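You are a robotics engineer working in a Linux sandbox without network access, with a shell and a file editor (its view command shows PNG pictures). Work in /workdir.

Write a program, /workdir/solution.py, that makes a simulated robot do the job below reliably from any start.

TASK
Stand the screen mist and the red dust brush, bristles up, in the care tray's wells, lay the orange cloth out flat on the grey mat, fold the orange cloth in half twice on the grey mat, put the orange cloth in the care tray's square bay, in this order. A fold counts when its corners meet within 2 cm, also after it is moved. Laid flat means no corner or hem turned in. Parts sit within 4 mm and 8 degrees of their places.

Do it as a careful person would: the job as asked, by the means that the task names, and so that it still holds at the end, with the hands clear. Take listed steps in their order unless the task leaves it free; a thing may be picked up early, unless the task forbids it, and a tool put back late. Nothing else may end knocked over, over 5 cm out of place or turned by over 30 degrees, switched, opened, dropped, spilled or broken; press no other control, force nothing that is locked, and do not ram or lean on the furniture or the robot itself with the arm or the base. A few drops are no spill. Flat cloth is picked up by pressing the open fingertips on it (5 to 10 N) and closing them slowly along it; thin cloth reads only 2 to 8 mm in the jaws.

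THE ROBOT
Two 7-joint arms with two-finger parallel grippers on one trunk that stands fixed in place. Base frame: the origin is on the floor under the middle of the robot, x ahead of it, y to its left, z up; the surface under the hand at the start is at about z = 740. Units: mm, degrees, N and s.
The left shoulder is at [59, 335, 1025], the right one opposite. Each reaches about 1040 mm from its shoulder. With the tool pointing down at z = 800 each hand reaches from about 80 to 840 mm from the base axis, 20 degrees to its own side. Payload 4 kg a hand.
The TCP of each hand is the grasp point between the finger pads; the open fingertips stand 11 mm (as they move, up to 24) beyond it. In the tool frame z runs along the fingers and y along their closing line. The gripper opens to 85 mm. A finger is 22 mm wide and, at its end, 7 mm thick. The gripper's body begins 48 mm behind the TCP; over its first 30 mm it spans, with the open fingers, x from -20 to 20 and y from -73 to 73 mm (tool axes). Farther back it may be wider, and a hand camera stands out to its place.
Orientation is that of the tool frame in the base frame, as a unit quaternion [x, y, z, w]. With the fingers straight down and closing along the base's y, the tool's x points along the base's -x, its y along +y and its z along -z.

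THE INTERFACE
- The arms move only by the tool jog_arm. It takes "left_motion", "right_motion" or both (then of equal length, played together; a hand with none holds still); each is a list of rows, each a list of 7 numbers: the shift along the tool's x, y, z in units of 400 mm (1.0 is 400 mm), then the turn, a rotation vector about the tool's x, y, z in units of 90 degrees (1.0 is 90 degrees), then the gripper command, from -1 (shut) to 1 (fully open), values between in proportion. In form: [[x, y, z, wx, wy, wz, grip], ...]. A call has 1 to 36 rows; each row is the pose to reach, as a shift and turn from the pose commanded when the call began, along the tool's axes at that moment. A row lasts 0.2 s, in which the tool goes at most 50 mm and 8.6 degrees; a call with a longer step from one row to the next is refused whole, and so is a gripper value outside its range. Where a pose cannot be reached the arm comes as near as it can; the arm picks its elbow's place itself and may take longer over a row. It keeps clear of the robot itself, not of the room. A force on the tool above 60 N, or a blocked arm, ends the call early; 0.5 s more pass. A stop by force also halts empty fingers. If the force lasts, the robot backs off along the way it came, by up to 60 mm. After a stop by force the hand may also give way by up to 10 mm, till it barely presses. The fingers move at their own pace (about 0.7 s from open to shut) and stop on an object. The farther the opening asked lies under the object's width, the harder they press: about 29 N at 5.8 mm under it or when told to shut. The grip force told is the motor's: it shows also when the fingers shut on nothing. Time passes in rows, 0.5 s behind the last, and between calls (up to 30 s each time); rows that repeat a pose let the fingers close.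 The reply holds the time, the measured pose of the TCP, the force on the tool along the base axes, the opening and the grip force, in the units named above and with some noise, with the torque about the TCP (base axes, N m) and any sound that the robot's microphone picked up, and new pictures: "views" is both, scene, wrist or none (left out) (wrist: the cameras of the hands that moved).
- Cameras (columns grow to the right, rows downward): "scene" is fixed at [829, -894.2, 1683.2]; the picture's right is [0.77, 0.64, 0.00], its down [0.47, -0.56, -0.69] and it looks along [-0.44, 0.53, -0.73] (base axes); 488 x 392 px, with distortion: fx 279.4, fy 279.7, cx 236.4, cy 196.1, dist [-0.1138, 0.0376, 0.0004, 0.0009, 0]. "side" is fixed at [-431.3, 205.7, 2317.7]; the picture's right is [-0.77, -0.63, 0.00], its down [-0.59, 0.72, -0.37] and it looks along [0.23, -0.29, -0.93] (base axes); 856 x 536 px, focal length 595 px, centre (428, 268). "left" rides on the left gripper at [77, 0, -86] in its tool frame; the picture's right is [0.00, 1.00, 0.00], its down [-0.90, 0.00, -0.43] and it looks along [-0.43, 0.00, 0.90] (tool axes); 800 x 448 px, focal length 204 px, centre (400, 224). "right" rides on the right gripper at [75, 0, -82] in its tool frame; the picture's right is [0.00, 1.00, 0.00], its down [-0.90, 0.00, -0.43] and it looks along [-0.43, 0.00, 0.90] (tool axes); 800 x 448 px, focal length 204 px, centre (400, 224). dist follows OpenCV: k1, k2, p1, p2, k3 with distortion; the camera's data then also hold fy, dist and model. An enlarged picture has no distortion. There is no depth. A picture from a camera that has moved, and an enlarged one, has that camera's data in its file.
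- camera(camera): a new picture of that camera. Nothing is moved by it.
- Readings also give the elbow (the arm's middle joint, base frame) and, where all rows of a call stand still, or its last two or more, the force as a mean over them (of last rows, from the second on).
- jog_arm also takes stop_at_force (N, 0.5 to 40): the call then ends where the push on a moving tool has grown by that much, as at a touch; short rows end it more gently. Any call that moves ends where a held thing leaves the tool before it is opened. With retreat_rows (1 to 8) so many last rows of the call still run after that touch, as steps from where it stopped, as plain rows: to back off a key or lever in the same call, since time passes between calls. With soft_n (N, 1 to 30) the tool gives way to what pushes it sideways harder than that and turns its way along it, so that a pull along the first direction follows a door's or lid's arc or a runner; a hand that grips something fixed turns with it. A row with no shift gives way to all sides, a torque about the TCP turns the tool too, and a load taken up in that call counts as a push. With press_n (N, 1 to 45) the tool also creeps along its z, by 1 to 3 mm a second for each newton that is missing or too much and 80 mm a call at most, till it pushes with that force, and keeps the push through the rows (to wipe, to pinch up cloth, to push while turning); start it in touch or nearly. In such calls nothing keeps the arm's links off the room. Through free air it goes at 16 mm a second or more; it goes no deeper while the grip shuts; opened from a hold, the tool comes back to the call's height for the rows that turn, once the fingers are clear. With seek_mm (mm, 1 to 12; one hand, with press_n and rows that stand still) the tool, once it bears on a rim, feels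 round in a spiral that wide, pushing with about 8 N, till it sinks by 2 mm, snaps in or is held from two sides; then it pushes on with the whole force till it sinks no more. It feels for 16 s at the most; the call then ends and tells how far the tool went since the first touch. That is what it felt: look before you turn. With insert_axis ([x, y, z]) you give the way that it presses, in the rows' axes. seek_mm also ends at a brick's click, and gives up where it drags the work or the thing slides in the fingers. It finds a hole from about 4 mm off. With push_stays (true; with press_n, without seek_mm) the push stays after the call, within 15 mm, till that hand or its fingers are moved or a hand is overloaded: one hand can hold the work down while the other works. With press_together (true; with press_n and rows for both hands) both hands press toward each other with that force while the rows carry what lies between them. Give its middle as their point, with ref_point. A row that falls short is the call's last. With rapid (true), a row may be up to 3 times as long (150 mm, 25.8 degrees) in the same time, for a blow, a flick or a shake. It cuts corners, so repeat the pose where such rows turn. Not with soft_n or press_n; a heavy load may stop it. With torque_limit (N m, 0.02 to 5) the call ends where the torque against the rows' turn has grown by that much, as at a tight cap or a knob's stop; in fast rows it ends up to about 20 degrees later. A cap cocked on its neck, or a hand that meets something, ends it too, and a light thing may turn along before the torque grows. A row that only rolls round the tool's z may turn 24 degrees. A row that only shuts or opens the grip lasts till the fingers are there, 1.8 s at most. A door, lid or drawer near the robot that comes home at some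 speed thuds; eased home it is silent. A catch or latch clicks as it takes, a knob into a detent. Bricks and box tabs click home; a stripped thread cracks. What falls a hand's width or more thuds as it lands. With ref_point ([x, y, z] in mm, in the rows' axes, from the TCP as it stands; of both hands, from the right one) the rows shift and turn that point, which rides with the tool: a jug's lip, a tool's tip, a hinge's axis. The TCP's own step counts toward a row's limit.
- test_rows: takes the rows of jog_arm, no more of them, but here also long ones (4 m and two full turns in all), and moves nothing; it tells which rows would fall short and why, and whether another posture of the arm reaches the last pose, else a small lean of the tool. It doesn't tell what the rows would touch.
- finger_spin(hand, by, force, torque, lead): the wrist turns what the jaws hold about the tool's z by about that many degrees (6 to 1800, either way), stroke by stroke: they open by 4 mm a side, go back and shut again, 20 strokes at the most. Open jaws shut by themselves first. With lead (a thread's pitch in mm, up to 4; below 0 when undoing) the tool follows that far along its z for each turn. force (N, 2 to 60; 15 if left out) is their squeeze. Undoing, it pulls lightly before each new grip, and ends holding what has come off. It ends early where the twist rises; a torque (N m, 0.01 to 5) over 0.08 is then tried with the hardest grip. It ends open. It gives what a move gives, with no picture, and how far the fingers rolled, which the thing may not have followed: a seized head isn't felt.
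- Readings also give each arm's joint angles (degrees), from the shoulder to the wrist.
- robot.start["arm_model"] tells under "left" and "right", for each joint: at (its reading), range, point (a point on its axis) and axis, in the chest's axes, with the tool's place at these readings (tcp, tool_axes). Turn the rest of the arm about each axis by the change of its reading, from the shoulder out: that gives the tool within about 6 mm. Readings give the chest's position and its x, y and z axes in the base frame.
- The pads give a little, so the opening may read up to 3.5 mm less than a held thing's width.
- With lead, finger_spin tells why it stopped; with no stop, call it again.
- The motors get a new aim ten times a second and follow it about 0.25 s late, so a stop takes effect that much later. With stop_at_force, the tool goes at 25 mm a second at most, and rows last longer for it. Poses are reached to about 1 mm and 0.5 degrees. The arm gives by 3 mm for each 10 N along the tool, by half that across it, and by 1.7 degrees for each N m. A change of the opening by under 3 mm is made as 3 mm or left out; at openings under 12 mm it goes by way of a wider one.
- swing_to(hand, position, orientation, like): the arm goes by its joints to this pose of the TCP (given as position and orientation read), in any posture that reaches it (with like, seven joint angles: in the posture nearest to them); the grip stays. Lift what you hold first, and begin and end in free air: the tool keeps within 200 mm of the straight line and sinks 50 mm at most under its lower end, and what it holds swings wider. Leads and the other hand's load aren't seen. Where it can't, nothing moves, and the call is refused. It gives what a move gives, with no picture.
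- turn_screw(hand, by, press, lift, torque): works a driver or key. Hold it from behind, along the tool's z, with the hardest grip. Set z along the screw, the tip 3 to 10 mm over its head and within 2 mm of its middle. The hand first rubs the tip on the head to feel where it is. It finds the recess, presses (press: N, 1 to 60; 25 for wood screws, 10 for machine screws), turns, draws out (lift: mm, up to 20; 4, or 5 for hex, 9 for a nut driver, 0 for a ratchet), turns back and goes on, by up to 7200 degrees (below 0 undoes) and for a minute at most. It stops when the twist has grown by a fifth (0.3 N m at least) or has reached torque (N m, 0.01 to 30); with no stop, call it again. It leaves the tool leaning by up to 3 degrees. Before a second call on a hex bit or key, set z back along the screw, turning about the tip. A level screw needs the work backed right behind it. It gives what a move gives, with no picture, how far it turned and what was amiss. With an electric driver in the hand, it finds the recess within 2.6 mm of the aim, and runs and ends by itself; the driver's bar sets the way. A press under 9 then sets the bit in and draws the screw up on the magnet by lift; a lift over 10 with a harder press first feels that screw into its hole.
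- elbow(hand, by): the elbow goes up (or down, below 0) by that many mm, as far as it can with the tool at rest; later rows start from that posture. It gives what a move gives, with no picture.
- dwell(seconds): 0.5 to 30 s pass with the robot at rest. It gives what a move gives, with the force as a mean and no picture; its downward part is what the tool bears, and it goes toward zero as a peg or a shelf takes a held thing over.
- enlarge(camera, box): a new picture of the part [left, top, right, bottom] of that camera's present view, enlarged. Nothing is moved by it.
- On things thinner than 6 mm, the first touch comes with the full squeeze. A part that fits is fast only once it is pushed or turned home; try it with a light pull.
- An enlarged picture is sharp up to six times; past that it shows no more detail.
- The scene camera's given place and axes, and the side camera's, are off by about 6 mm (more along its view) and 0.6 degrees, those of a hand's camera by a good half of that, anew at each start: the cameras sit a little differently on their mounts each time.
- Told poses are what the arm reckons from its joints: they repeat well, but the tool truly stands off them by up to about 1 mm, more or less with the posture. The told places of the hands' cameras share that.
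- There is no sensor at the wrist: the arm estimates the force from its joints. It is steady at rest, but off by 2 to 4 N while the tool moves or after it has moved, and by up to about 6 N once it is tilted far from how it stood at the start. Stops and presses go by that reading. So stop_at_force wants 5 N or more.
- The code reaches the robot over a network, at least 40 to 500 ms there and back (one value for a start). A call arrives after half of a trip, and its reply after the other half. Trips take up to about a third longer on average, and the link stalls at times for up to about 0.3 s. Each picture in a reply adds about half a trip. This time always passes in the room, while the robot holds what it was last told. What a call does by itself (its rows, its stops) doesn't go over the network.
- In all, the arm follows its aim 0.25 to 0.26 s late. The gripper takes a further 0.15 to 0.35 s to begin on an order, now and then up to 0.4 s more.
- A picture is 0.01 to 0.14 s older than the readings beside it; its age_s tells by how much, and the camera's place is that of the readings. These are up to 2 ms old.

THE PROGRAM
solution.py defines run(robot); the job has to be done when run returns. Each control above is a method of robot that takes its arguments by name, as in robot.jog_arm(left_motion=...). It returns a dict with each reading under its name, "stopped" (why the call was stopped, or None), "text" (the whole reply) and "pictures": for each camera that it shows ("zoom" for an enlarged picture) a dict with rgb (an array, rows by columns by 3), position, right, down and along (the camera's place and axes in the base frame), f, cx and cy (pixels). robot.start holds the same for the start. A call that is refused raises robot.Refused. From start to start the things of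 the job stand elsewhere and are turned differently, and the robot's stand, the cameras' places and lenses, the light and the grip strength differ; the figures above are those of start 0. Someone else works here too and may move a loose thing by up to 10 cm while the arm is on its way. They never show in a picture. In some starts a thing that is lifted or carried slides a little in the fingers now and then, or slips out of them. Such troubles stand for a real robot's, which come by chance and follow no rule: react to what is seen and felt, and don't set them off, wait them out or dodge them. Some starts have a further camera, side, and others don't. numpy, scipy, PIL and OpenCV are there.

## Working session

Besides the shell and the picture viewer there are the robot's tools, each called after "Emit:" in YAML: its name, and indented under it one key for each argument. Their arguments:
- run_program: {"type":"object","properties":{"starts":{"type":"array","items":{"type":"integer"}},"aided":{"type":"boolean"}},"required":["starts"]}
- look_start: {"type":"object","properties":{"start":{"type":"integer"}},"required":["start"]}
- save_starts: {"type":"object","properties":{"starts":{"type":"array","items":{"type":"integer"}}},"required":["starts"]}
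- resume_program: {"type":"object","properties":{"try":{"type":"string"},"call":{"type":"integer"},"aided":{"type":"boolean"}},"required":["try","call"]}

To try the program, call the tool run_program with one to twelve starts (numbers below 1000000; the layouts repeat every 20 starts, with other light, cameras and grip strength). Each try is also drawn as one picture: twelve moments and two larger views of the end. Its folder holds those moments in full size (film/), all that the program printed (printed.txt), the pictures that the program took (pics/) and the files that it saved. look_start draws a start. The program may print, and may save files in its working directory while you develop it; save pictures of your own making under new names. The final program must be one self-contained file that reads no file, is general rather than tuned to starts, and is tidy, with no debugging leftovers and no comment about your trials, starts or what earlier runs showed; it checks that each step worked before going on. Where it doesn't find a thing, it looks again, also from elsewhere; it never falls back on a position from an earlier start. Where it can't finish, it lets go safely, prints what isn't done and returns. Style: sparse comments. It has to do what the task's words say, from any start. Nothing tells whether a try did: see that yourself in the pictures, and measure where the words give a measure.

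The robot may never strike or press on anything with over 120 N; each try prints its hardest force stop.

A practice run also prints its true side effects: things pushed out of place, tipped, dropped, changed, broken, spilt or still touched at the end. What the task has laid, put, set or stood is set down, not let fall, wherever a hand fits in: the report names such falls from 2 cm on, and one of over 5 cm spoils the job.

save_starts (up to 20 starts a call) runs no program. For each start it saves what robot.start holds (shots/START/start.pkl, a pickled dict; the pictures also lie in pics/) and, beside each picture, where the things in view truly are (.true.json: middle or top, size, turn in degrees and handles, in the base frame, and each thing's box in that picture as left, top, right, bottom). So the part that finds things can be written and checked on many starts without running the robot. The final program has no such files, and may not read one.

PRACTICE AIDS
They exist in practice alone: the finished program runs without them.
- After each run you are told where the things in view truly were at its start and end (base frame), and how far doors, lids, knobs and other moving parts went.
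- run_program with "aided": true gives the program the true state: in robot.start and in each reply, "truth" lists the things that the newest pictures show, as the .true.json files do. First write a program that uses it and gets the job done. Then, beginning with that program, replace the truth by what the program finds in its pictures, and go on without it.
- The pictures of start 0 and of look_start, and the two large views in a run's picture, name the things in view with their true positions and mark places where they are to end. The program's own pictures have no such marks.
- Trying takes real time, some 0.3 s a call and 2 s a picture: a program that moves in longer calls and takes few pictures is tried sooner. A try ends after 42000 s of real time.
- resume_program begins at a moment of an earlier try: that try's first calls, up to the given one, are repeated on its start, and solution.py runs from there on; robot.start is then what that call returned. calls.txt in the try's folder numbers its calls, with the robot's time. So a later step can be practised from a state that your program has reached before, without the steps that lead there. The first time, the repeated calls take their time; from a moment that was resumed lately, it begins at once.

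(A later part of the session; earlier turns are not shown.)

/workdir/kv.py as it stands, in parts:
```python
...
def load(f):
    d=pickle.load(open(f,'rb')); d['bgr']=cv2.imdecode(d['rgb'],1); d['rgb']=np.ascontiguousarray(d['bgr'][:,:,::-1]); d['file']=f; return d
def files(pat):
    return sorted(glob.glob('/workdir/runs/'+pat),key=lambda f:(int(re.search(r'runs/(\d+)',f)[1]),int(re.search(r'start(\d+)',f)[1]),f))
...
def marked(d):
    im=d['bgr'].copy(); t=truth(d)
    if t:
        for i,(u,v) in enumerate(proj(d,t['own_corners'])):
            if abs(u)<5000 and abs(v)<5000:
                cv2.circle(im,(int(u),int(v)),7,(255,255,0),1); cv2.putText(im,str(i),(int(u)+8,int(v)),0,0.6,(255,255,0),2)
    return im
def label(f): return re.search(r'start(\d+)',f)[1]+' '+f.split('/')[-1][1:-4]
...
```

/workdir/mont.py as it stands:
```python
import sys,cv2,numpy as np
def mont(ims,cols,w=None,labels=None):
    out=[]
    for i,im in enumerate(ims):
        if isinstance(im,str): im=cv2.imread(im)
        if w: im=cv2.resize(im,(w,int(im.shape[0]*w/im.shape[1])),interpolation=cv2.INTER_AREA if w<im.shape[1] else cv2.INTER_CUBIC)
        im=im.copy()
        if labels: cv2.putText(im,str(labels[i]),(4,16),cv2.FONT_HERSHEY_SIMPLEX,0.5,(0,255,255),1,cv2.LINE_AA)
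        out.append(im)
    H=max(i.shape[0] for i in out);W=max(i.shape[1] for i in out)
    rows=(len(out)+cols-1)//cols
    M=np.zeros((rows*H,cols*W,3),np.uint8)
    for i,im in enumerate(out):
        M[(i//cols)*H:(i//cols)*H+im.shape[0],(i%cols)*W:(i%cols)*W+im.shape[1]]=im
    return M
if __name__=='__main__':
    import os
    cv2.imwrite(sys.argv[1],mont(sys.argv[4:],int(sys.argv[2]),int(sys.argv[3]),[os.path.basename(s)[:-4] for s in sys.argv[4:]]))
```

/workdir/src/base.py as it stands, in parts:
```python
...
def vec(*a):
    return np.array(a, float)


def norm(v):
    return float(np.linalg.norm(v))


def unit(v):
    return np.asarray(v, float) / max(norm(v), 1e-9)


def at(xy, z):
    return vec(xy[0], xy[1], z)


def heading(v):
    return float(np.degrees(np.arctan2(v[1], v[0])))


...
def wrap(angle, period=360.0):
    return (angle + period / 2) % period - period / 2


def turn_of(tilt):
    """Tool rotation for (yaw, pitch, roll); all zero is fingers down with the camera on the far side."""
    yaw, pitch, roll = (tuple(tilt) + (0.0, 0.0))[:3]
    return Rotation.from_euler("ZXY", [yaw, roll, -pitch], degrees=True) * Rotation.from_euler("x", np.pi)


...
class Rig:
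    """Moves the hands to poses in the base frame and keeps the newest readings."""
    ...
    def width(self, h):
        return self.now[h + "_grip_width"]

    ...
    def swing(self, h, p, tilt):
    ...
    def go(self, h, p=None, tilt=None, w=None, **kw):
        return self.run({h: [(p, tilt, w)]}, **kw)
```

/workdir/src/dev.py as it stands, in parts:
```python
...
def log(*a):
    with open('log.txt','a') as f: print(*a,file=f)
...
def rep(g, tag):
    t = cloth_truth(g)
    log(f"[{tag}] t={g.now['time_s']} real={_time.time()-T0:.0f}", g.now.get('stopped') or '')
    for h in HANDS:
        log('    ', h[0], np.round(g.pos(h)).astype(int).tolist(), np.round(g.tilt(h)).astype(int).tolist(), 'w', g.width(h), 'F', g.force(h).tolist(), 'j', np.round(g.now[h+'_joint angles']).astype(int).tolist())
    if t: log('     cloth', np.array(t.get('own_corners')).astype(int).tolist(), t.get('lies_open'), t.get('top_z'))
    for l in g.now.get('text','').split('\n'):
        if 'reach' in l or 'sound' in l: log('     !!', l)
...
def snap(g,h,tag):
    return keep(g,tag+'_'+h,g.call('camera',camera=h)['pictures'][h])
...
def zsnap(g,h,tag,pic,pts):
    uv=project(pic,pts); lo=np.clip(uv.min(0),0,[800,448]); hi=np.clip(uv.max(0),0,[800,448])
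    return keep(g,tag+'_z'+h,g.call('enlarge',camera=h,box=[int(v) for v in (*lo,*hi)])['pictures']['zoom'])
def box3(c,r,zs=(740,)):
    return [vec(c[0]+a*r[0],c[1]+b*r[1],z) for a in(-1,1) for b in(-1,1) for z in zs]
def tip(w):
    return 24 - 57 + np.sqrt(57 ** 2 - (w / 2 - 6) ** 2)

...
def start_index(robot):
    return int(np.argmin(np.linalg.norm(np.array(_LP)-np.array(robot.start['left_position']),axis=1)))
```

View /workdir/tmp/a.png

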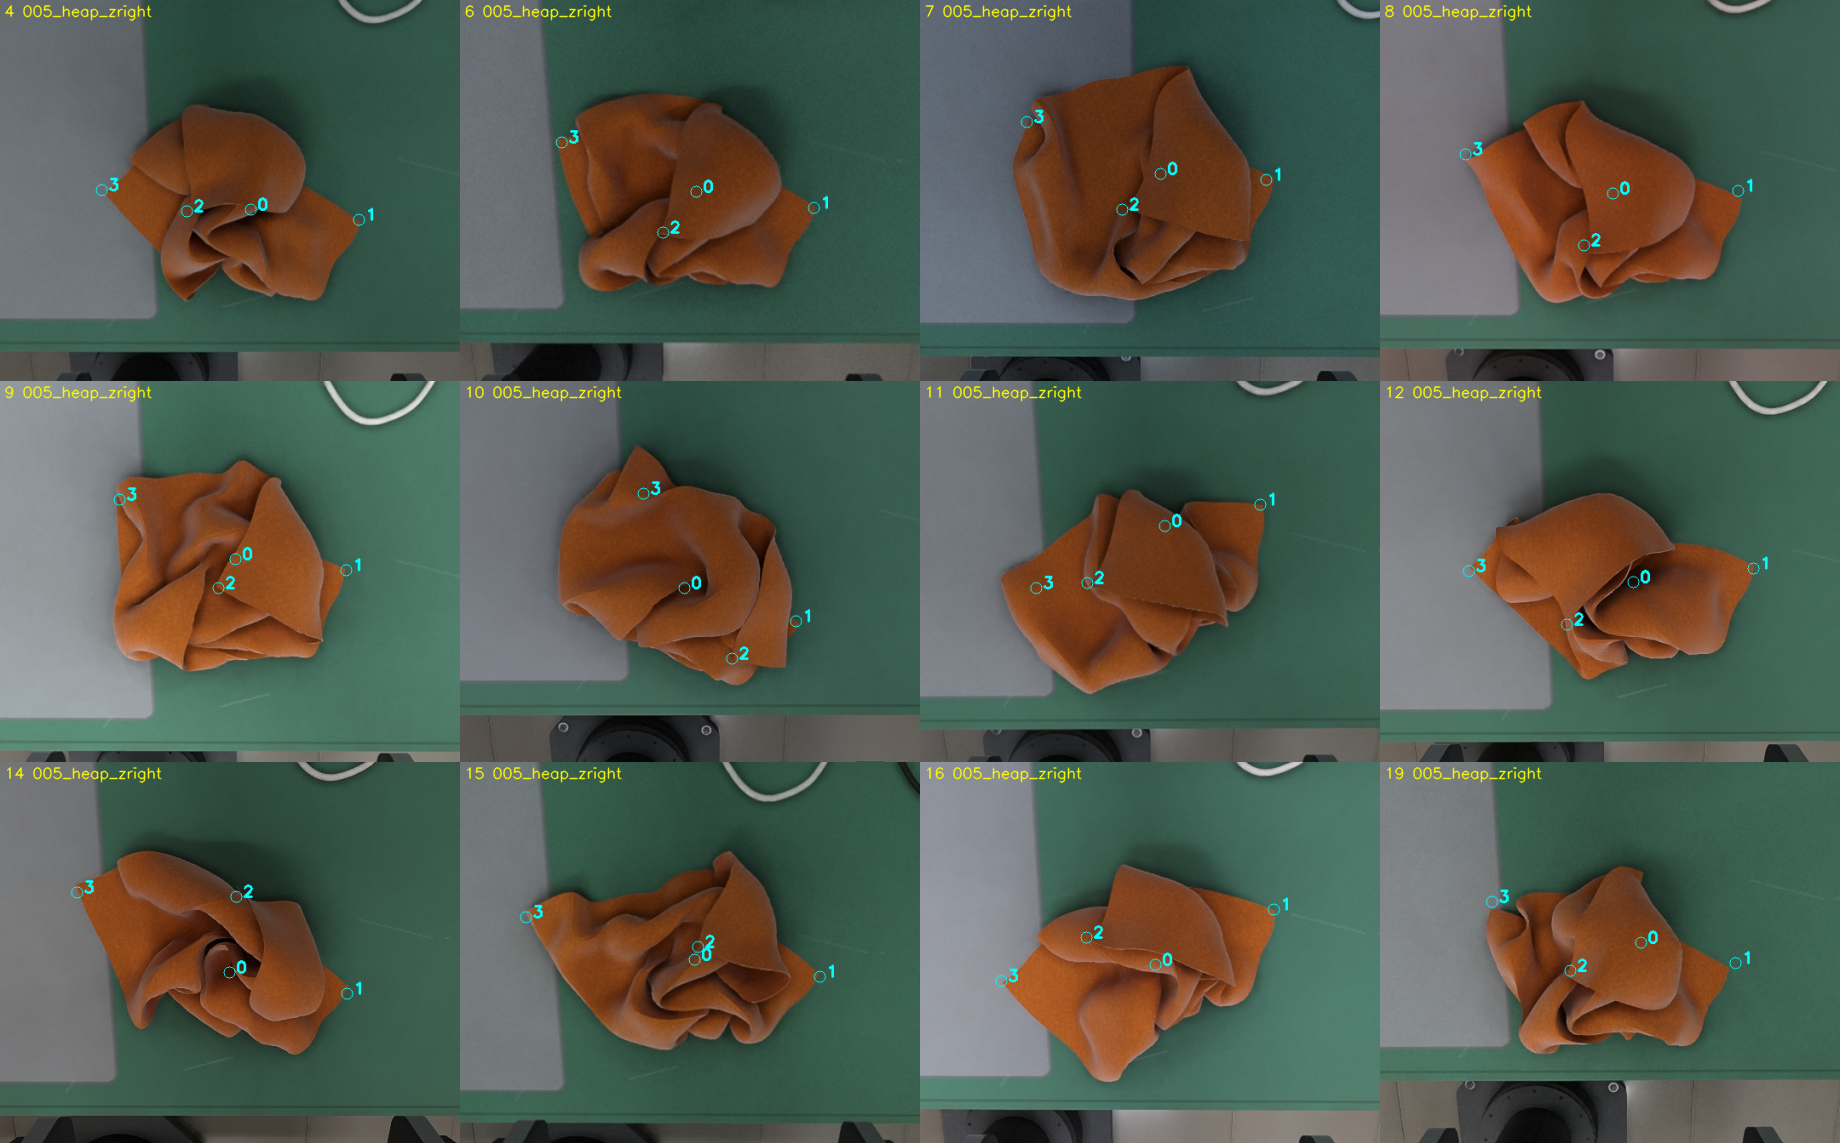

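```bash
cd /workdir; cat > src/vis.py <<'E'


def project(pic, points):
    d = np.asarray(points, float) - pic["position"]
    depth = np.maximum(d @ pic["along"], 1e-3)
    return np.stack([pic["cx"] + pic["f"] * (d @ pic["right"]) / depth,
                     pic["cy"] + pic["f"] * (d @ pic["down"]) / depth], -1)


def rays(pic, pixels):
    pixels = np.asarray(pixels, float)
    u, v = (pixels[..., :1] - pic["cx"]) / pic["f"], (pixels[..., 1:] - pic["cy"]) / pic["f"]
    return pic["along"] + u * pic["right"] + v * pic["down"]


def on_level(pic, pixels, z):
    d = rays(pic, pixels)
    return (pic["position"] + d * (z - pic["position"][2]) / np.minimum(d[..., 2:], -1e-3))[..., :2]


class Chart:
    """A grid on a level of the bench; rows run along x, columns along y."""

    def __init__(self, middle, half, z, cell=1.0):
        self.cell, self.z = cell, z
        self.origin = np.asarray(middle[:2], float) - half
        self.shape = tuple((2 * np.asarray(half) / cell).astype(int) + 1)
        self.xy = self.origin + np.moveaxis(np.indices(self.shape), 0, -1) * cell

    def draw(self, pic, image=None):
        uv = project(pic, np.dstack([self.xy, np.full(self.shape, self.z)])).astype(np.float32) - 0.5
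        return cv2.remap(pic["rgb"] if image is None else image, uv[..., 0], uv[..., 1], cv2.INTER_LINEAR)

    def place(self, cells):
        return self.origin + np.asarray(cells, float) * self.cell

    def read(self, image, xy):
        cells = (np.asarray(xy, float) - self.origin) / self.cell
        return ndimage.map_coordinates(image.astype(np.float32), np.moveaxis(cells, -1, 0).reshape(2, -1),
                                       order=1).reshape(cells.shape[:-1])


def orange(rgb):
    r, g, b = np.moveaxis(cv2.GaussianBlur(rgb.astype(np.float32), (0, 0), 0.8), -1, 0)
    return (r - g > 0.13 * (r + g) + 2) & (r - b > 0.2 * (r + b) + 2) & (g > 0.3 * r)


def largest(mask):
    labels, count = ndimage.label(mask)
    if not count:
        return mask
    return labels == 1 + np.argmax(np.bincount(labels.ravel())[1:])


def outline(chart, mask):
    """The border of the mask as points 1 mm apart, counterclockwise."""
    found, _ = cv2.findContours(mask.astype(np.uint8), cv2.RETR_EXTERNAL, cv2.CHAIN_APPROX_NONE)
    line = chart.place(max(found, key=len)[:, 0, ::-1])
    if cv2.contourArea(line.astype(np.float32), True) < 0:
        line = line[::-1]
    line = ndimage.gaussian_filter1d(line, 1.0, axis=0, mode="wrap")
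    line = np.vstack([line, line[:1]])
    run = np.r_[0, np.cumsum(np.linalg.norm(np.diff(line, axis=0), axis=1))]
    return np.stack([np.interp(np.arange(0, run[-1]), run, line[:, k]) for k in (0, 1)], 1)
E
sed -i '/^def project/,+2d' src/dev.py
cat >> src/dev.py <<'E'
def low(tilt,w):
    r=turn_of(tilt); z = r.apply([0,0,1]); x = r.apply([1,0,0])
    return z*tip(w) - x*11*np.clip(x[2]*10,-1,1)
def pinch(g, pts, w0=36, f=7, n=8, table=740):
    g.run({h: [(at(p, table + 60)-low(r,w0), r, w0)] for h, (p, r) in pts.items()})
    g.run({h: [(at(p, table + 3) - low(r,w0), r, w0)] for h, (p, r) in pts.items()}, step=25)
    g.run({h: [(None, None, w0)] for h in pts}, hold=3, press_n=f)
    rep(g,'pressed')
    g.run({h: [(None, None, w) for w in np.linspace(w0, 0, n)] for h in pts}, hold=1, press_n=f)
    rep(g,'shut')
E
cat > src/exp5.py <<'E'

def run(robot):
    g = Rig(robot)
    T = {t['name']: t for t in robot.start['truth']}
    mat=np.array(T['grey mat']['top']); cen=np.array(T['orange cloth']['centre']); c=np.array(T['orange cloth']['own_corners'])
    k=start_index(robot)
    var={4:'B',12:'B',16:'B',8:'C',11:'C',15:'C',6:'A',14:'A',19:'A',1:'D',3:'D',5:'E'}[k]
    log('variant',var)
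    g.swing('left', vec(470,260,1080),(0,15)); g.swing('right', at(cen,980)-[40,0,0],(0,10))
    pr=snap(g,'right','heap'); z=zsnap(g,'right','heap',pr,box3(cen,(120,140),(740,800)))
    ch=Chart(cen,(160,180),741,0.5); line=outline(ch,largest(orange(ch.draw(z))))
    i=np.argmin(np.linalg.norm(line-c[1][:2],axis=1)); n=len(line)
    e1,e2=unit(line[(i+18)%n]-line[i]),unit(line[(i-18)%n]-line[i]); b=unit(e1+e2); p0=c[1][:2]
    log(line[i],p0,heading(e1),heading(e2))
    if var=='A': p,cl,w=p0+b*12,b,44
    if var=='B': p,cl,w=p0+b*27,b,30
    if var=='C': p,cl,w=p0+b*28,vec(-b[1],b[0]),32
    if var=='D': p,cl,w=p0+e1*26+e2*10,e1,34
    if var=='E': p,cl,w=p0+b*20,vec(-b[1],b[0]),20
    yaw=wrap(heading(cl)+90,180)
    g.go('right',at(p,880),(yaw,0),w)
    pinch(g,{'right':(p,(yaw,0))},w0=w)
    snap(g,'right','shut')
    ok=g.go('right',at(p,850),step=25); rep(g,'lift'); snap(g,'right','lift')
    if not ok or g.width('right')<0.8: return
    x=min(mat[0]-60,560)
    g.run({'right':[(at(p,1000),),(vec(x,mat[1]-40,1200),(20,45))], 
           'left':[(vec(470,300,1060),(-30,20)),(vec(x-100,mat[1]+250,1030),(-70,90))]}, step=40, hold=3); rep(g,'hang')
    snap(g,'left','hang'); snap(g,'right','hang')
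    g.run({'right':[(vec(x,mat[1]+100,1100),(0,30)),(vec(x,mat[1]-60,940),(0,10)),(vec(x,mat[1]-200,810),(0,0)),(vec(x,mat[1]-270,785),(0,0))],
           'left':[(vec(x-100,mat[1]+350,1050),(-60,50)),(vec(x-80,mat[1]+300,1050),(-30,20)),(vec(x-80,mat[1]+200,1050),(0,10)),(vec(x-80,mat[1]+30,1050),(0,10))]},step=35); rep(g,'laid')
    pl=snap(g,'left','laid'); zsnap(g,'left','laid',pl,box3((x,mat[1]-70),(170,260)))
E
cat src/base.py src/vis.py src/dev.py src/exp5.py > solution.py
```

```text
(no output)
```

Emit:
run_program:
  starts: [4,12,16,8,11,15,6,14,19,1,3,5]
  aided: true

```text
start 4: the program ran to its end; ended at 35 s after 12 calls; force stops 0; side effects: none; picture: runs/006_start4/film.png
truly, at the start (base frame, mm): screen mist middle [401.0, 405.0, 785.0], turned -83.0 degrees; red dust brush middle [393.0, 336.0, 768.0], turned 152.0 degrees; orange cloth middle [470.0, -209.0, 763.0], its own corners [[468.0, -224.0, 742.0], [460.0, -310.0, 741.0], [470.0, -178.0, 783.0], [483.0, -108.0, 741.0]], 22% lying open; grey mat top [568.0, 55.0, 740.0], turned -90.0 degrees; care tray's square bay top [557.0, 365.0, 744.0], turned -90.0 degrees; care tray middle [588.0, 365.0, 755.0], turned -90.0 degrees; white charging lead middle [667.0, -310.0, 742.0]
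truly, at the end (base frame, mm): screen mist middle [401.0, 405.0, 785.0], turned -83.0 degrees; red dust brush middle [393.0, 336.0, 768.0], turned 152.0 degrees; orange cloth middle [471.0, -212.0, 762.0], its own corners [[471.0, -223.0, 742.0], [469.0, -307.0, 742.0], [474.0, -182.0, 782.0], [483.0, -108.0, 741.0]], 23% lying open; grey mat top [568.0, 55.0, 740.0], turned -90.0 degrees; care tray's square bay top [557.0, 365.0, 744.0], turned -90.0 degrees; white charging lead middle [667.0, -310.0, 742.0]; black charging lead middle [667.0, -434.0, 742.0]; small flat plug middle [766.0, -284.0, 744.0], turned -90.0 degrees; wide plug middle [767.0, -336.0, 744.0], turned -90.0 degrees; round pin plug middle [770.0, -408.0, 744.0], turned -90.0 degrees; white charging lead middle [668.0, -558.0, 742.0]; care tray middle [588.0, 365.0, 755.0], turned -90.0 degrees; wide plug middle [767.0, -460.0, 744.0], turned -90.0 degrees; small flat plug middle [766.0, -532.0, 744.0], turned -90.0 degrees

start 12: the program ran to its end; ended at 42 s after 18 calls; force stops 0; side effects: microfibre is still touched; picture: runs/006_start12/film.png
truly, at the start (base frame, mm): screen mist middle [416.0, 326.0, 785.0], turned -89.0 degrees; red dust brush middle [416.0, 279.0, 768.0], turned -179.0 degrees; orange cloth middle [482.0, -245.0, 763.0], its own corners [[487.0, -262.0, 741.0], [497.0, -355.0, 741.0], [460.0, -214.0, 783.0], [496.0, -135.0, 741.0]], 23% lying open; grey mat top [568.0, 5.0, 740.0], turned -90.0 degrees; care tray's square bay top [557.0, 315.0, 744.0], turned -90.0 degrees; care tray middle [588.0, 315.0, 755.0], turned -90.0 degrees; white charging lead middle [667.0, -360.0, 742.0]
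truly, at the end (base frame, mm): screen mist middle [416.0, 326.0, 785.0], turned -89.0 degrees; red dust brush middle [416.0, 279.0, 768.0], turned -179.0 degrees; orange cloth middle [519.0, -86.0, 754.0], its own corners [[505.0, -34.0, 766.0], [517.0, -270.0, 743.0], [541.0, -48.0, 741.0], [537.0, 84.0, 763.0]], 43% lying open; grey mat top [568.0, 5.0, 740.0], turned -90.0 degrees; care tray's square bay top [557.0, 315.0, 744.0], turned -90.0 degrees; white charging lead middle [667.0, -360.0, 742.0]; black charging lead middle [668.0, -484.0, 742.0]; small flat plug middle [766.0, -334.0, 744.0], turned -90.0 degrees; wide plug middle [767.0, -386.0, 744.0], turned -90.0 degrees; round pin plug middle [770.0, -458.0, 744.0], turned -90.0 degrees; wide plug middle [767.0, -510.0, 744.0], turned -90.0 degrees; white charging lead middle [668.0, -608.0, 742.0]; silver phone middle [901.0, -355.0, 772.0], turned -90.0 degrees; small flat plug middle [766.0, -582.0, 744.0], turned -90.0 degrees; purple phone middle [883.0, -440.0, 772.0], turned -90.0 degrees; care tray middle [588.0, 315.0, 755.0], turned -90.0 degrees

start 16: the program ran to its end; ended at 44 s after 18 calls; force stops 0; side effects: microfibre is still touched; picture: runs/006_start16/film.png
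truly, at the start (base frame, mm): screen mist middle [402.0, 301.0, 785.0], turned -150.0 degrees; red dust brush middle [409.0, 234.0, 768.0], turned 106.0 degrees; orange cloth middle [466.0, -328.0, 764.0], its own corners [[470.0, -333.0, 741.0], [511.0, -422.0, 741.0], [490.0, -287.0, 792.0], [457.0, -211.0, 741.0]], 23% lying open; grey mat top [568.0, -45.0, 740.0], turned -90.0 degrees; care tray's square bay top [557.0, 265.0, 744.0], turned -90.0 degrees; care tray middle [588.0, 265.0, 755.0], turned -90.0 degrees; white charging lead middle [667.0, -410.0, 742.0]; small flat plug middle [766.0, -384.0, 744.0], turned -90.0 degrees; wide plug middle [767.0, -436.0, 744.0], turned -90.0 degrees; black charging lead middle [667.0, -534.0, 742.0]; round pin plug middle [770.0, -508.0, 744.0], turned -90.0 degrees; silver phone middle [901.0, -405.0, 772.0], turned -90.0 degrees
truly, at the end (base frame, mm): screen mist middle [402.0, 301.0, 785.0], turned -150.0 degrees; red dust brush middle [409.0, 234.0, 768.0], turned 106.0 degrees; orange cloth middle [517.0, -140.0, 755.0], its own corners [[458.0, -73.0, 741.0], [506.0, -327.0, 750.0], [622.0, -88.0, 754.0], [540.0, 21.0, 740.0]], 45% lying open; grey mat top [568.0, -45.0, 740.0], turned -90.0 degrees; care tray's square bay top [557.0, 265.0, 744.0], turned -90.0 degrees; white charging lead middle [667.0, -410.0, 742.0]; black charging lead middle [667.0, -534.0, 742.0]; small flat plug middle [766.0, -384.0, 744.0], turned -90.0 degrees; wide plug middle [767.0, -436.0, 744.0], turned -90.0 degrees; round pin plug middle [770.0, -508.0, 744.0], turned -90.0 degrees; wide plug middle [767.0, -560.0, 744.0], turned -90.0 degrees; white charging lead middle [667.0, -658.0, 742.0]; silver phone middle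 [901.0, -405.0, 772.0], turned -90.0 degrees; small flat plug middle [766.0, -632.0, 744.0], turned -90.0 degrees; purple phone middle [883.0, -490.0, 772.0], turned -90.0 degrees; care tray middle [588.0, 265.0, 755.0], turned -90.0 degrees

start 8: the program ran to its end; ended at 29 s after 12 calls; force stops 0; side effects: none; picture: runs/006_start8/film.png
truly, at the start (base frame, mm): screen mist middle [463.0, 374.0, 785.0], turned 45.0 degrees; red dust brush middle [436.0, 273.0, 768.0], turned -87.0 degrees; orange cloth middle [511.0, -223.0, 764.0], its own corners [[523.0, -224.0, 741.0], [524.0, -322.0, 741.0], [491.0, -205.0, 803.0], [552.0, -113.0, 745.0]], 24% lying open; grey mat top [618.0, 55.0, 740.0], turned -90.0 degrees; care tray's square bay top [607.0, 365.0, 744.0], turned -90.0 degrees; care tray middle [638.0, 365.0, 755.0], turned -90.0 degrees
truly, at the end (base frame, mm): screen mist middle [463.0, 374.0, 785.0], turned 45.0 degrees; red dust brush middle [436.0, 273.0, 768.0], turned -87.0 degrees; orange cloth middle [511.0, -230.0, 760.0], its own corners [[526.0, -225.0, 741.0], [524.0, -326.0, 741.0], [493.0, -223.0, 786.0], [552.0, -113.0, 745.0]], 25% lying open; grey mat top [618.0, 55.0, 740.0], turned -90.0 degrees; care tray's square bay top [607.0, 365.0, 744.0], turned -90.0 degrees; white charging lead middle [717.0, -310.0, 742.0]; black charging lead middle [717.0, -434.0, 742.0]; small flat plug middle [816.0, -284.0, 744.0], turned -90.0 degrees; wide plug middle [817.0, -336.0, 744.0], turned -90.0 degrees; round pin plug middle [820.0, -408.0, 744.0], turned -90.0 degrees; white charging lead middle [717.0, -558.0, 742.0]; wide plug middle [817.0, -460.0, 744.0], turned -90.0 degrees; care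 tray middle [638.0, 365.0, 755.0], turned -90.0 degrees; small flat plug middle [816.0, -532.0, 744.0], turned -90.0 degrees; wide plug middle [817.0, -584.0, 744.0], turned -90.0 degrees; purple phone middle [933.0, -390.0, 772.0], turned -90.0 degrees

start 11: the program ran to its end; ended at 30 s after 12 calls; force stops 0; side effects: none; picture: runs/006_start11/film.png
truly, at the start (base frame, mm): screen mist middle [463.0, 385.0, 785.0], turned -91.0 degrees; red dust brush middle [453.0, 301.0, 768.0], turned -123.0 degrees; orange cloth middle [516.0, -228.0, 765.0], its own corners [[563.0, -239.0, 741.0], [578.0, -310.0, 742.0], [523.0, -186.0, 792.0], [517.0, -140.0, 748.0]], 25% lying open; grey mat top [618.0, 55.0, 740.0], turned -90.0 degrees; care tray's square bay top [607.0, 365.0, 744.0], turned -90.0 degrees; care tray middle [638.0, 365.0, 755.0], turned -90.0 degrees
truly, at the end (base frame, mm): screen mist middle [463.0, 385.0, 785.0], turned -91.0 degrees; red dust brush middle [453.0, 301.0, 768.0], turned -123.0 degrees; orange cloth middle [516.0, -228.0, 764.0], its own corners [[563.0, -239.0, 741.0], [581.0, -314.0, 741.0], [524.0, -187.0, 791.0], [517.0, -140.0, 748.0]], 25% lying open; grey mat top [618.0, 55.0, 740.0], turned -90.0 degrees; care tray's square bay top [607.0, 365.0, 744.0], turned -90.0 degrees; white charging lead middle [717.0, -310.0, 742.0]; black charging lead middle [717.0, -434.0, 742.0]; small flat plug middle [816.0, -284.0, 744.0], turned -90.0 degrees; wide plug middle [817.0, -336.0, 744.0], turned -90.0 degrees; round pin plug middle [820.0, -408.0, 744.0], turned -90.0 degrees; white charging lead middle [717.0, -558.0, 742.0]; wide plug middle [817.0, -460.0, 744.0], turned -90.0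 degrees; small flat plug middle [816.0, -532.0, 744.0], turned -90.0 degrees; care tray middle [638.0, 365.0, 755.0], turned -90.0 degrees; purple phone middle [933.0, -390.0, 772.0], turned -90.0 degrees; silver phone middle [951.0, -305.0, 772.0], turned -90.0 degrees

start 15: the program ran to its end; ended at 47 s after 18 calls; force stops 0; side effects: microfibre is still touched; picture: runs/006_start15/film.png
truly, at the start (base frame, mm): screen mist middle [563.0, 328.0, 785.0], turned -83.0 degrees; red dust brush middle [538.0, 272.0, 768.0], turned 161.0 degrees; orange cloth middle [634.0, -302.0, 761.0], its own corners [[642.0, -305.0, 741.0], [629.0, -404.0, 741.0], [652.0, -307.0, 798.0], [674.0, -178.0, 744.0]], 25% lying open; grey mat top [718.0, 5.0, 740.0], turned -90.0 degrees; care tray's square bay top [707.0, 315.0, 744.0], turned -90.0 degrees; care tray middle [738.0, 315.0, 755.0], turned -90.0 degrees
truly, at the end (base frame, mm): screen mist middle [563.0, 328.0, 785.0], turned -83.0 degrees; red dust brush middle [538.0, 272.0, 768.0], turned 161.0 degrees; orange cloth middle [537.0, -108.0, 752.0], its own corners [[573.0, 45.0, 750.0], [558.0, -79.0, 743.0], [555.0, -220.0, 814.0], [659.0, -23.0, 742.0]], 46% lying open; grey mat top [718.0, 5.0, 740.0], turned -90.0 degrees; care tray's square bay top [707.0, 315.0, 744.0], turned -90.0 degrees; white charging lead middle [817.0, -360.0, 742.0]; black charging lead middle [817.0, -484.0, 742.0]; small flat plug middle [916.0, -334.0, 744.0], turned -90.0 degrees; wide plug middle [917.0, -386.0, 744.0], turned -90.0 degrees; round pin plug middle [920.0, -458.0, 744.0], turned -90.0 degrees; white charging lead middle [817.0, -608.0, 742.0]; wide plug middle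 [917.0, -510.0, 744.0], turned -90.0 degrees

start 6: the program ran to its end; ended at 33 s after 12 calls; force stops 0; side effects: none; picture: runs/006_start6/film.png
truly, at the start (base frame, mm): screen mist middle [343.0, 343.0, 785.0], turned -81.0 degrees; red dust brush middle [344.0, 250.0, 768.0], turned -147.0 degrees; orange cloth middle [411.0, -296.0, 762.0], its own corners [[423.0, -301.0, 741.0], [411.0, -393.0, 741.0], [399.0, -279.0, 807.0], [459.0, -199.0, 741.0]], 24% lying open; grey mat top [518.0, 5.0, 740.0], turned -90.0 degrees; care tray's square bay top [507.0, 315.0, 744.0], turned -90.0 degrees; care tray middle [538.0, 315.0, 755.0], turned -90.0 degrees; white charging lead middle [617.0, -360.0, 742.0]
truly, at the end (base frame, mm): screen mist middle [343.0, 343.0, 785.0], turned -81.0 degrees; red dust brush middle [344.0, 250.0, 768.0], turned -147.0 degrees; orange cloth middle [409.0, -300.0, 760.0], its own corners [[426.0, -306.0, 741.0], [412.0, -394.0, 741.0], [393.0, -283.0, 798.0], [459.0, -199.0, 741.0]], 25% lying open; grey mat top [518.0, 5.0, 740.0], turned -90.0 degrees; care tray's square bay top [507.0, 315.0, 744.0], turned -90.0 degrees; white charging lead middle [617.0, -360.0, 742.0]; black charging lead middle [617.0, -484.0, 742.0]; white charging lead middle [617.0, -608.0, 742.0]; wide plug middle [717.0, -386.0, 744.0], turned -90.0 degrees; small flat plug middle [716.0, -334.0, 744.0], turned -90.0 degrees; round pin plug middle [720.0, -458.0, 744.0], turned -90.0 degrees; care tray middle [538.0, 315.0, 755.0], turned -90.0 degrees; wide plug middle [717.0, -510.0, 744.0], turned -90.0 degrees; small flat plug middle [716.0, -582.0, 744.0], turned -90.0 degrees; wide plug middle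 [717.0, -634.0, 744.0], turned -90.0 degrees; purple phone middle [833.0, -440.0, 772.0], turned -90.0 degrees

start 14: the program ran to its end; ended at 43 s after 18 calls; force stops 0; side effects: microfibre is still touched; picture: runs/006_start14/film.png
truly, at the start (base frame, mm): screen mist middle [552.0, 348.0, 785.0], turned 26.0 degrees; red dust brush middle [557.0, 263.0, 768.0], turned 119.0 degrees; orange cloth middle [627.0, -288.0, 766.0], its own corners [[624.0, -288.0, 741.0], [608.0, -381.0, 741.0], [676.0, -292.0, 782.0], [683.0, -174.0, 741.0]], 22% lying open; grey mat top [718.0, 5.0, 740.0], turned -90.0 degrees; care tray's square bay top [707.0, 315.0, 744.0], turned -90.0 degrees; care tray middle [738.0, 315.0, 755.0], turned -90.0 degrees
truly, at the end (base frame, mm): screen mist middle [552.0, 348.0, 785.0], turned 26.0 degrees; red dust brush middle [557.0, 263.0, 768.0], turned 119.0 degrees; orange cloth middle [529.0, -91.0, 718.0], its own corners [[492.0, -140.0, 567.0], [553.0, -266.0, 766.0], [559.0, -19.0, 741.0], [501.0, 80.0, 748.0]], 45% lying open; grey mat top [718.0, 5.0, 740.0], turned -90.0 degrees; care tray's square bay top [707.0, 315.0, 744.0], turned -90.0 degrees; white charging lead middle [817.0, -360.0, 742.0]; black charging lead middle [817.0, -484.0, 742.0]; small flat plug middle [916.0, -334.0, 744.0], turned -90.0 degrees; wide plug middle [917.0, -386.0, 744.0], turned -90.0 degrees; round pin plug middle [920.0, -458.0, 744.0], turned -90.0 degrees; white charging lead middle [817.0, -608.0, 742.0]; wide plug middle [917.0, -510.0, 744.0], turned -90.0 degrees

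start 19: the program ran to its end; ended at 36 s after 12 calls; force stops 0; side effects: none; picture: runs/006_start19/film.png
truly, at the start (base frame, mm): screen mist middle [419.0, 437.0, 785.0], turned -11.0 degrees; red dust brush middle [418.0, 357.0, 768.0], turned -87.0 degrees; orange cloth middle [439.0, -175.0, 767.0], its own corners [[459.0, -199.0, 741.0], [444.0, -273.0, 741.0], [441.0, -148.0, 787.0], [489.0, -86.0, 741.0]], 22% lying open; grey mat top [568.0, 105.0, 740.0], turned -90.0 degrees; care tray's square bay top [557.0, 415.0, 744.0], turned -90.0 degrees; care tray middle [588.0, 415.0, 755.0], turned -90.0 degrees
truly, at the end (base frame, mm): screen mist middle [419.0, 437.0, 785.0], turned -11.0 degrees; red dust brush middle [418.0, 357.0, 768.0], turned -87.0 degrees; orange cloth middle [441.0, -178.0, 764.0], its own corners [[458.0, -201.0, 741.0], [445.0, -275.0, 741.0], [442.0, -153.0, 786.0], [489.0, -86.0, 741.0]], 22% lying open; grey mat top [568.0, 105.0, 740.0], turned -90.0 degrees; care tray's square bay top [557.0, 415.0, 744.0], turned -90.0 degrees; white charging lead middle [667.0, -260.0, 742.0]; black charging lead middle [667.0, -384.0, 742.0]; wide plug middle [767.0, -286.0, 744.0], turned -90.0 degrees; small flat plug middle [766.0, -234.0, 744.0], turned -90.0 degrees; white charging lead middle [667.0, -508.0, 742.0]; round pin plug middle [770.0, -358.0, 744.0], turned -90.0 degrees; wide plug middle [767.0, -410.0, 744.0], turned -90.0 degrees; care tray middle [588.0, 415.0, 755.0], turned -90.0 degrees; small flat plug middle [766.0, -482.0, 744.0], turned -90.0 degrees; wide plug middle [767.0, -534.0, 744.0], turned -90.0 degrees

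start 1: the program ran to its end; ended at 29 s after 12 calls; force stops 0; side effects: none; picture: runs/006_start1/film.png
truly, at the start (base frame, mm): screen mist middle [346.0, 287.0, 785.0], turned -65.0 degrees; red dust brush middle [365.0, 223.0, 768.0], turned 102.0 degrees; orange cloth middle [401.0, -263.0, 764.0], its own corners [[405.0, -269.0, 740.0], [388.0, -363.0, 741.0], [408.0, -234.0, 778.0], [436.0, -170.0, 741.0]], 23% lying open; grey mat top [518.0, 5.0, 740.0], turned -90.0 degrees; care tray's square bay top [507.0, 315.0, 744.0], turned -90.0 degrees; white charging lead middle [617.0, -360.0, 742.0]; care tray middle [538.0, 315.0, 755.0], turned -90.0 degrees; small flat plug middle [716.0, -334.0, 744.0], turned -90.0 degrees; wide plug middle [717.0, -386.0, 744.0], turned -90.0 degrees; black charging lead middle [618.0, -484.0, 742.0]
truly, at the end (base frame, mm): screen mist middle [346.0, 287.0, 785.0], turned -65.0 degrees; red dust brush middle [365.0, 223.0, 768.0], turned 102.0 degrees; orange cloth middle [399.0, -267.0, 761.0], its own corners [[405.0, -273.0, 741.0], [384.0, -367.0, 741.0], [406.0, -244.0, 777.0], [436.0, -170.0, 741.0]], 23% lying open; grey mat top [518.0, 5.0, 740.0], turned -90.0 degrees; care tray's square bay top [507.0, 315.0, 744.0], turned -90.0 degrees; white charging lead middle [617.0, -360.0, 742.0]; black charging lead middle [618.0, -484.0, 742.0]; small flat plug middle [716.0, -334.0, 744.0], turned -90.0 degrees; wide plug middle [717.0, -386.0, 744.0], turned -90.0 degrees; care tray middle [538.0, 315.0, 755.0], turned -90.0 degrees; round pin plug middle [720.0, -458.0, 744.0], turned -90.0 degrees; white charging lead middle [618.0, -608.0, 742.0]; wide plug middle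 [717.0, -510.0, 744.0], turned -90.0 degrees; small flat plug middle [716.0, -582.0, 744.0], turned -90.0 degrees; wide plug middle [717.0, -634.0, 744.0], turned -90.0 degrees

start 3: the program ran to its end; ended at 28 s after 12 calls; force stops 0; side effects: none; picture: runs/006_start3/film.png
truly, at the start (base frame, mm): screen mist middle [472.0, 238.0, 785.0], turned -90.0 degrees; red dust brush middle [448.0, 188.0, 768.0], turned 5.0 degrees; orange cloth middle [508.0, -368.0, 767.0], its own corners [[520.0, -378.0, 741.0], [492.0, -467.0, 741.0], [503.0, -344.0, 788.0], [572.0, -273.0, 741.0]], 22% lying open; grey mat top [618.0, -95.0, 740.0], turned -90.0 degrees; care tray's square bay top [607.0, 215.0, 744.0], turned -90.0 degrees; care tray middle [638.0, 215.0, 755.0], turned -90.0 degrees; white charging lead middle [717.0, -460.0, 742.0]
truly, at the end (base frame, mm): screen mist middle [472.0, 238.0, 785.0], turned -90.0 degrees; red dust brush middle [448.0, 188.0, 768.0], turned 5.0 degrees; orange cloth middle [511.0, -379.0, 760.0], its own corners [[520.0, -379.0, 741.0], [492.0, -465.0, 741.0], [507.0, -368.0, 789.0], [572.0, -273.0, 741.0]], 24% lying open; grey mat top [618.0, -95.0, 740.0], turned -90.0 degrees; care tray's square bay top [607.0, 215.0, 744.0], turned -90.0 degrees; white charging lead middle [717.0, -460.0, 742.0]; black charging lead middle [718.0, -584.0, 742.0]; small flat plug middle [816.0, -434.0, 744.0], turned -90.0 degrees; wide plug middle [817.0, -486.0, 744.0], turned -90.0 degrees; round pin plug middle [820.0, -558.0, 744.0], turned -90.0 degrees; white charging lead middle [718.0, -708.0, 742.0]; wide plug middle [817.0, -610.0, 744.0], turned -90.0 degrees; care tray middle [638.0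, 215.0, 755.0], turned -90.0 degrees; small flat plug middle [816.0, -682.0, 744.0], turned -90.0 degrees; wide plug middle [817.0, -734.0, 744.0], turned -90.0 degrees

start 5: the program ran to its end; ended at 28 s after 12 calls; force stops 0; side effects: none; picture: runs/006_start5/film.png
truly, at the start (base frame, mm): screen mist middle [437.0, 275.0, 785.0], turned -89.0 degrees; red dust brush middle [459.0, 194.0, 768.0], turned -158.0 degrees; orange cloth middle [517.0, -360.0, 763.0], its own corners [[518.0, -371.0, 740.0], [524.0, -463.0, 741.0], [520.0, -332.0, 779.0], [542.0, -256.0, 741.0]], 23% lying open; grey mat top [618.0, -45.0, 740.0], turned -90.0 degrees; care tray's square bay top [607.0, 265.0, 744.0], turned -90.0 degrees; care tray middle [638.0, 265.0, 755.0], turned -90.0 degrees; white charging lead middle [717.0, -410.0, 742.0]; small flat plug middle [816.0, -384.0, 744.0], turned -90.0 degrees
truly, at the end (base frame, mm): screen mist middle [437.0, 275.0, 785.0], turned -89.0 degrees; red dust brush middle [459.0, 194.0, 768.0], turned -158.0 degrees; orange cloth middle [517.0, -361.0, 763.0], its own corners [[518.0, -371.0, 740.0], [526.0, -466.0, 741.0], [520.0, -333.0, 779.0], [542.0, -256.0, 741.0]], 23% lying open; grey mat top [618.0, -45.0, 740.0], turned -90.0 degrees; care tray's square bay top [607.0, 265.0, 744.0], turned -90.0 degrees; white charging lead middle [717.0, -410.0, 742.0]; black charging lead middle [718.0, -534.0, 742.0]; white charging lead middle [718.0, -658.0, 742.0]; wide plug middle [817.0, -436.0, 744.0], turned -90.0 degrees; small flat plug middle [816.0, -384.0, 744.0], turned -90.0 degrees; round pin plug middle [820.0, -508.0, 744.0], turned -90.0 degrees; wide plug middle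 [817.0, -560.0, 744.0], turned -90.0 degrees; small flat plug middle [816.0, -632.0, 744.0], turned -90.0 degrees; care tray middle [638.0, 265.0, 755.0], turned -90.0 degrees; wide plug middle [817.0, -684.0, 744.0], turned -90.0 degrees; purple phone middle [933.0, -490.0, 772.0], turned -90.0 degrees
```

```bash
cd /workdir/runs; for s in 4 12 16 8 11 15 6 14 19 1 3 5; do echo "== $s $(head -1 006_start$s/log.txt)"; grep -A3 -E '^\[(lift|hang|laid)' 006_start$s/log.txt | grep -v '^     l ' | sed 's/ F .*//' | tr -s ' ' | tr '\n' ' '; echo; done
```

```text
== 4 variant B
[lift] t=34.6 real=195   r [450, -286, 848] [21, 0, 0] w 0.0  cloth [[471, -223, 742], [469, -307, 742], [474, -182, 782], [483, -108, 741]] 0.23 808.0 
== 12 variant B
[lift] t=29.6 real=146   r [486, -329, 847] [21, 0, 0] w 1.7  cloth [[487, -263, 741], [499, -341, 816], [474, -227, 788], [496, -135, 741]] 0.24 833.0 [hang] t=34.9 real=193   r [508, -34, 1200] [20, 45, 0] w 1.7  cloth [[567, -80, 924], [541, -36, 1180], [619, -6, 975], [530, -1, 820]] 0.15 1205.0 [laid] t=41.6 real=250   r [506, -267, 785] [0, 0, 0] w 1.7  cloth [[505, -34, 766], [516, -270, 743], [541, -48, 741], [537, 84, 764]] 0.43 780.0 
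== 16 variant B
[lift] t=32.3 real=198   r [495, -398, 847] [33, 0, 0] w 2.0  cloth [[484, -324, 743], [499, -403, 810], [484, -273, 777], [457, -211, 741]] 0.22 836.0 [hang] t=37.4 real=243   r [507, -84, 1199] [20, 45, 0] w 2.0  cloth [[484, -82, 928], [535, -81, 1172], [595, -104, 974], [550, -105, 824]] 0.15 1207.0 [laid] t=43.9 real=296   r [507, -317, 785] [0, 0, 0] w 2.0  cloth [[458, -73, 741], [506, -327, 749], [622, -88, 754], [540, 21, 740]] 0.45 784.0 
== 8 variant C
[lift] t=28.4 real=143   r [505, -300, 846] [-52, 0, 0] w 0.0  cloth [[526, -225, 741], [524, -326, 741], [493, -223, 786], [552, -113, 745]] 0.25 795.0 
== 11 variant C
[lift] t=29.2 real=127   r [556, -291, 846] [-41, 0, 0] w 0.0  cloth [[563, -239, 741], [581, -314, 741], [524, -187, 791], [517, -140, 748]] 0.25 816.0 
== 15 variant C
[lift] t=34.3 real=183   r [625, -376, 846] [-82, 0, 0] w 1.5  cloth [[643, -307, 741], [622, -409, 741], [629, -311, 837], [673, -177, 743]] 0.24 850.0 [hang] t=39.8 real=234   r [561, -34, 1200] [20, 45, 0] w 1.5  cloth [[572, -90, 838], [563, -14, 997], [520, -72, 1167], [531, -6, 894]] 0.1 1192.0 [laid] t=46.8 real=294   r [560, -266, 786] [0, 0, 0] w 1.5  cloth [[573, 45, 750], [558, -79, 743], [556, -221, 815], [659, -23, 742]] 0.46 815.0 
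== 6 variant A
[lift] t=33.2 real=182 stopped in row 4 (right hand): the held thing left the tool; the commanded pose is now the measured one  r [407, -383, 828] [19, 0, 0] w 0.0  cloth [[426, -306, 741], [412, -394, 741], [393, -283, 798], [459, -199, 741]] 0.25 803.0 
== 14 variant A
[lift] t=32.0 real=174   r [607, -370, 845] [-1, 0, 0] w 1.6  cloth [[634, -299, 744], [600, -370, 826], [670, -309, 753], [682, -173, 741]] 0.24 836.0 [hang] t=37.0 real=221   r [561, -36, 1201] [20, 45, 0] w 1.6  cloth [[522, -97, 931], [570, -32, 1183], [605, -16, 919], [559, -78, 793]] 0.17 1190.0 [laid] t=42.9 real=271   r [559, -265, 785] [0, 0, 0] w 1.6  cloth [[482, -140, 567], [552, -265, 766], [559, -19, 741], [502, 80, 748]] 0.46 775.0 
== 19 variant A
[lift] t=35.7 real=200 stopped in row 4 (right hand): the held thing left the tool; the commanded pose is now the measured one  r [439, -264, 827] [24, 0, 0] w 0.0  cloth [[458, -201, 741], [445, -275, 741], [442, -153, 786], [489, -86, 741]] 0.22 810.0 
== 1 variant D
[lift] t=28.7 real=142 stopped in row 3 (right hand): the held thing left the tool; the commanded pose is now the measured one  r [395, -340, 812] [-41, 0, 0] w 0.0  cloth [[405, -273, 741], [384, -367, 741], [406, -244, 777], [436, -170, 741]] 0.23 808.0 
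== 3 variant D
[lift] t=27.5 real=152   r [500, -445, 846] [-45, 0, 0] w 0.0  cloth [[520, -379, 741], [492, -465, 741], [507, -368, 789], [572, -273, 741]] 0.24 799.0 
== 5 variant E
[lift] t=28.1 real=108   r [518, -443, 847] [-72, 0, 0] w 0.0  cloth [[518, -371, 740], [526, -466, 741], [520, -333, 779], [542, -256, 741]] 0.23 809.0 
```

```bash
cd /workdir; python3 kv.py 4 480 '006_start1[2456]/k*lift*' '006_start1[2456]/k*hang_left*' '006_start1[2456]/k*hang_right*' '006_start1[2456]/k*laid_z*'; cp tmp/a.png tmp/b.png; python3 - <<'E'
from kv import *
fs=[f for s in (4,12,16,8,11,15,6,14,19,1,3,5) for f in files(f'006_start{s}/k*shut*')]
cv2.imwrite('tmp/a.png',mont([marked(load(f))[100:340,240:560] for f in fs],4,400,[label(f) for f in fs]))
E
```

```text
(no output)
```

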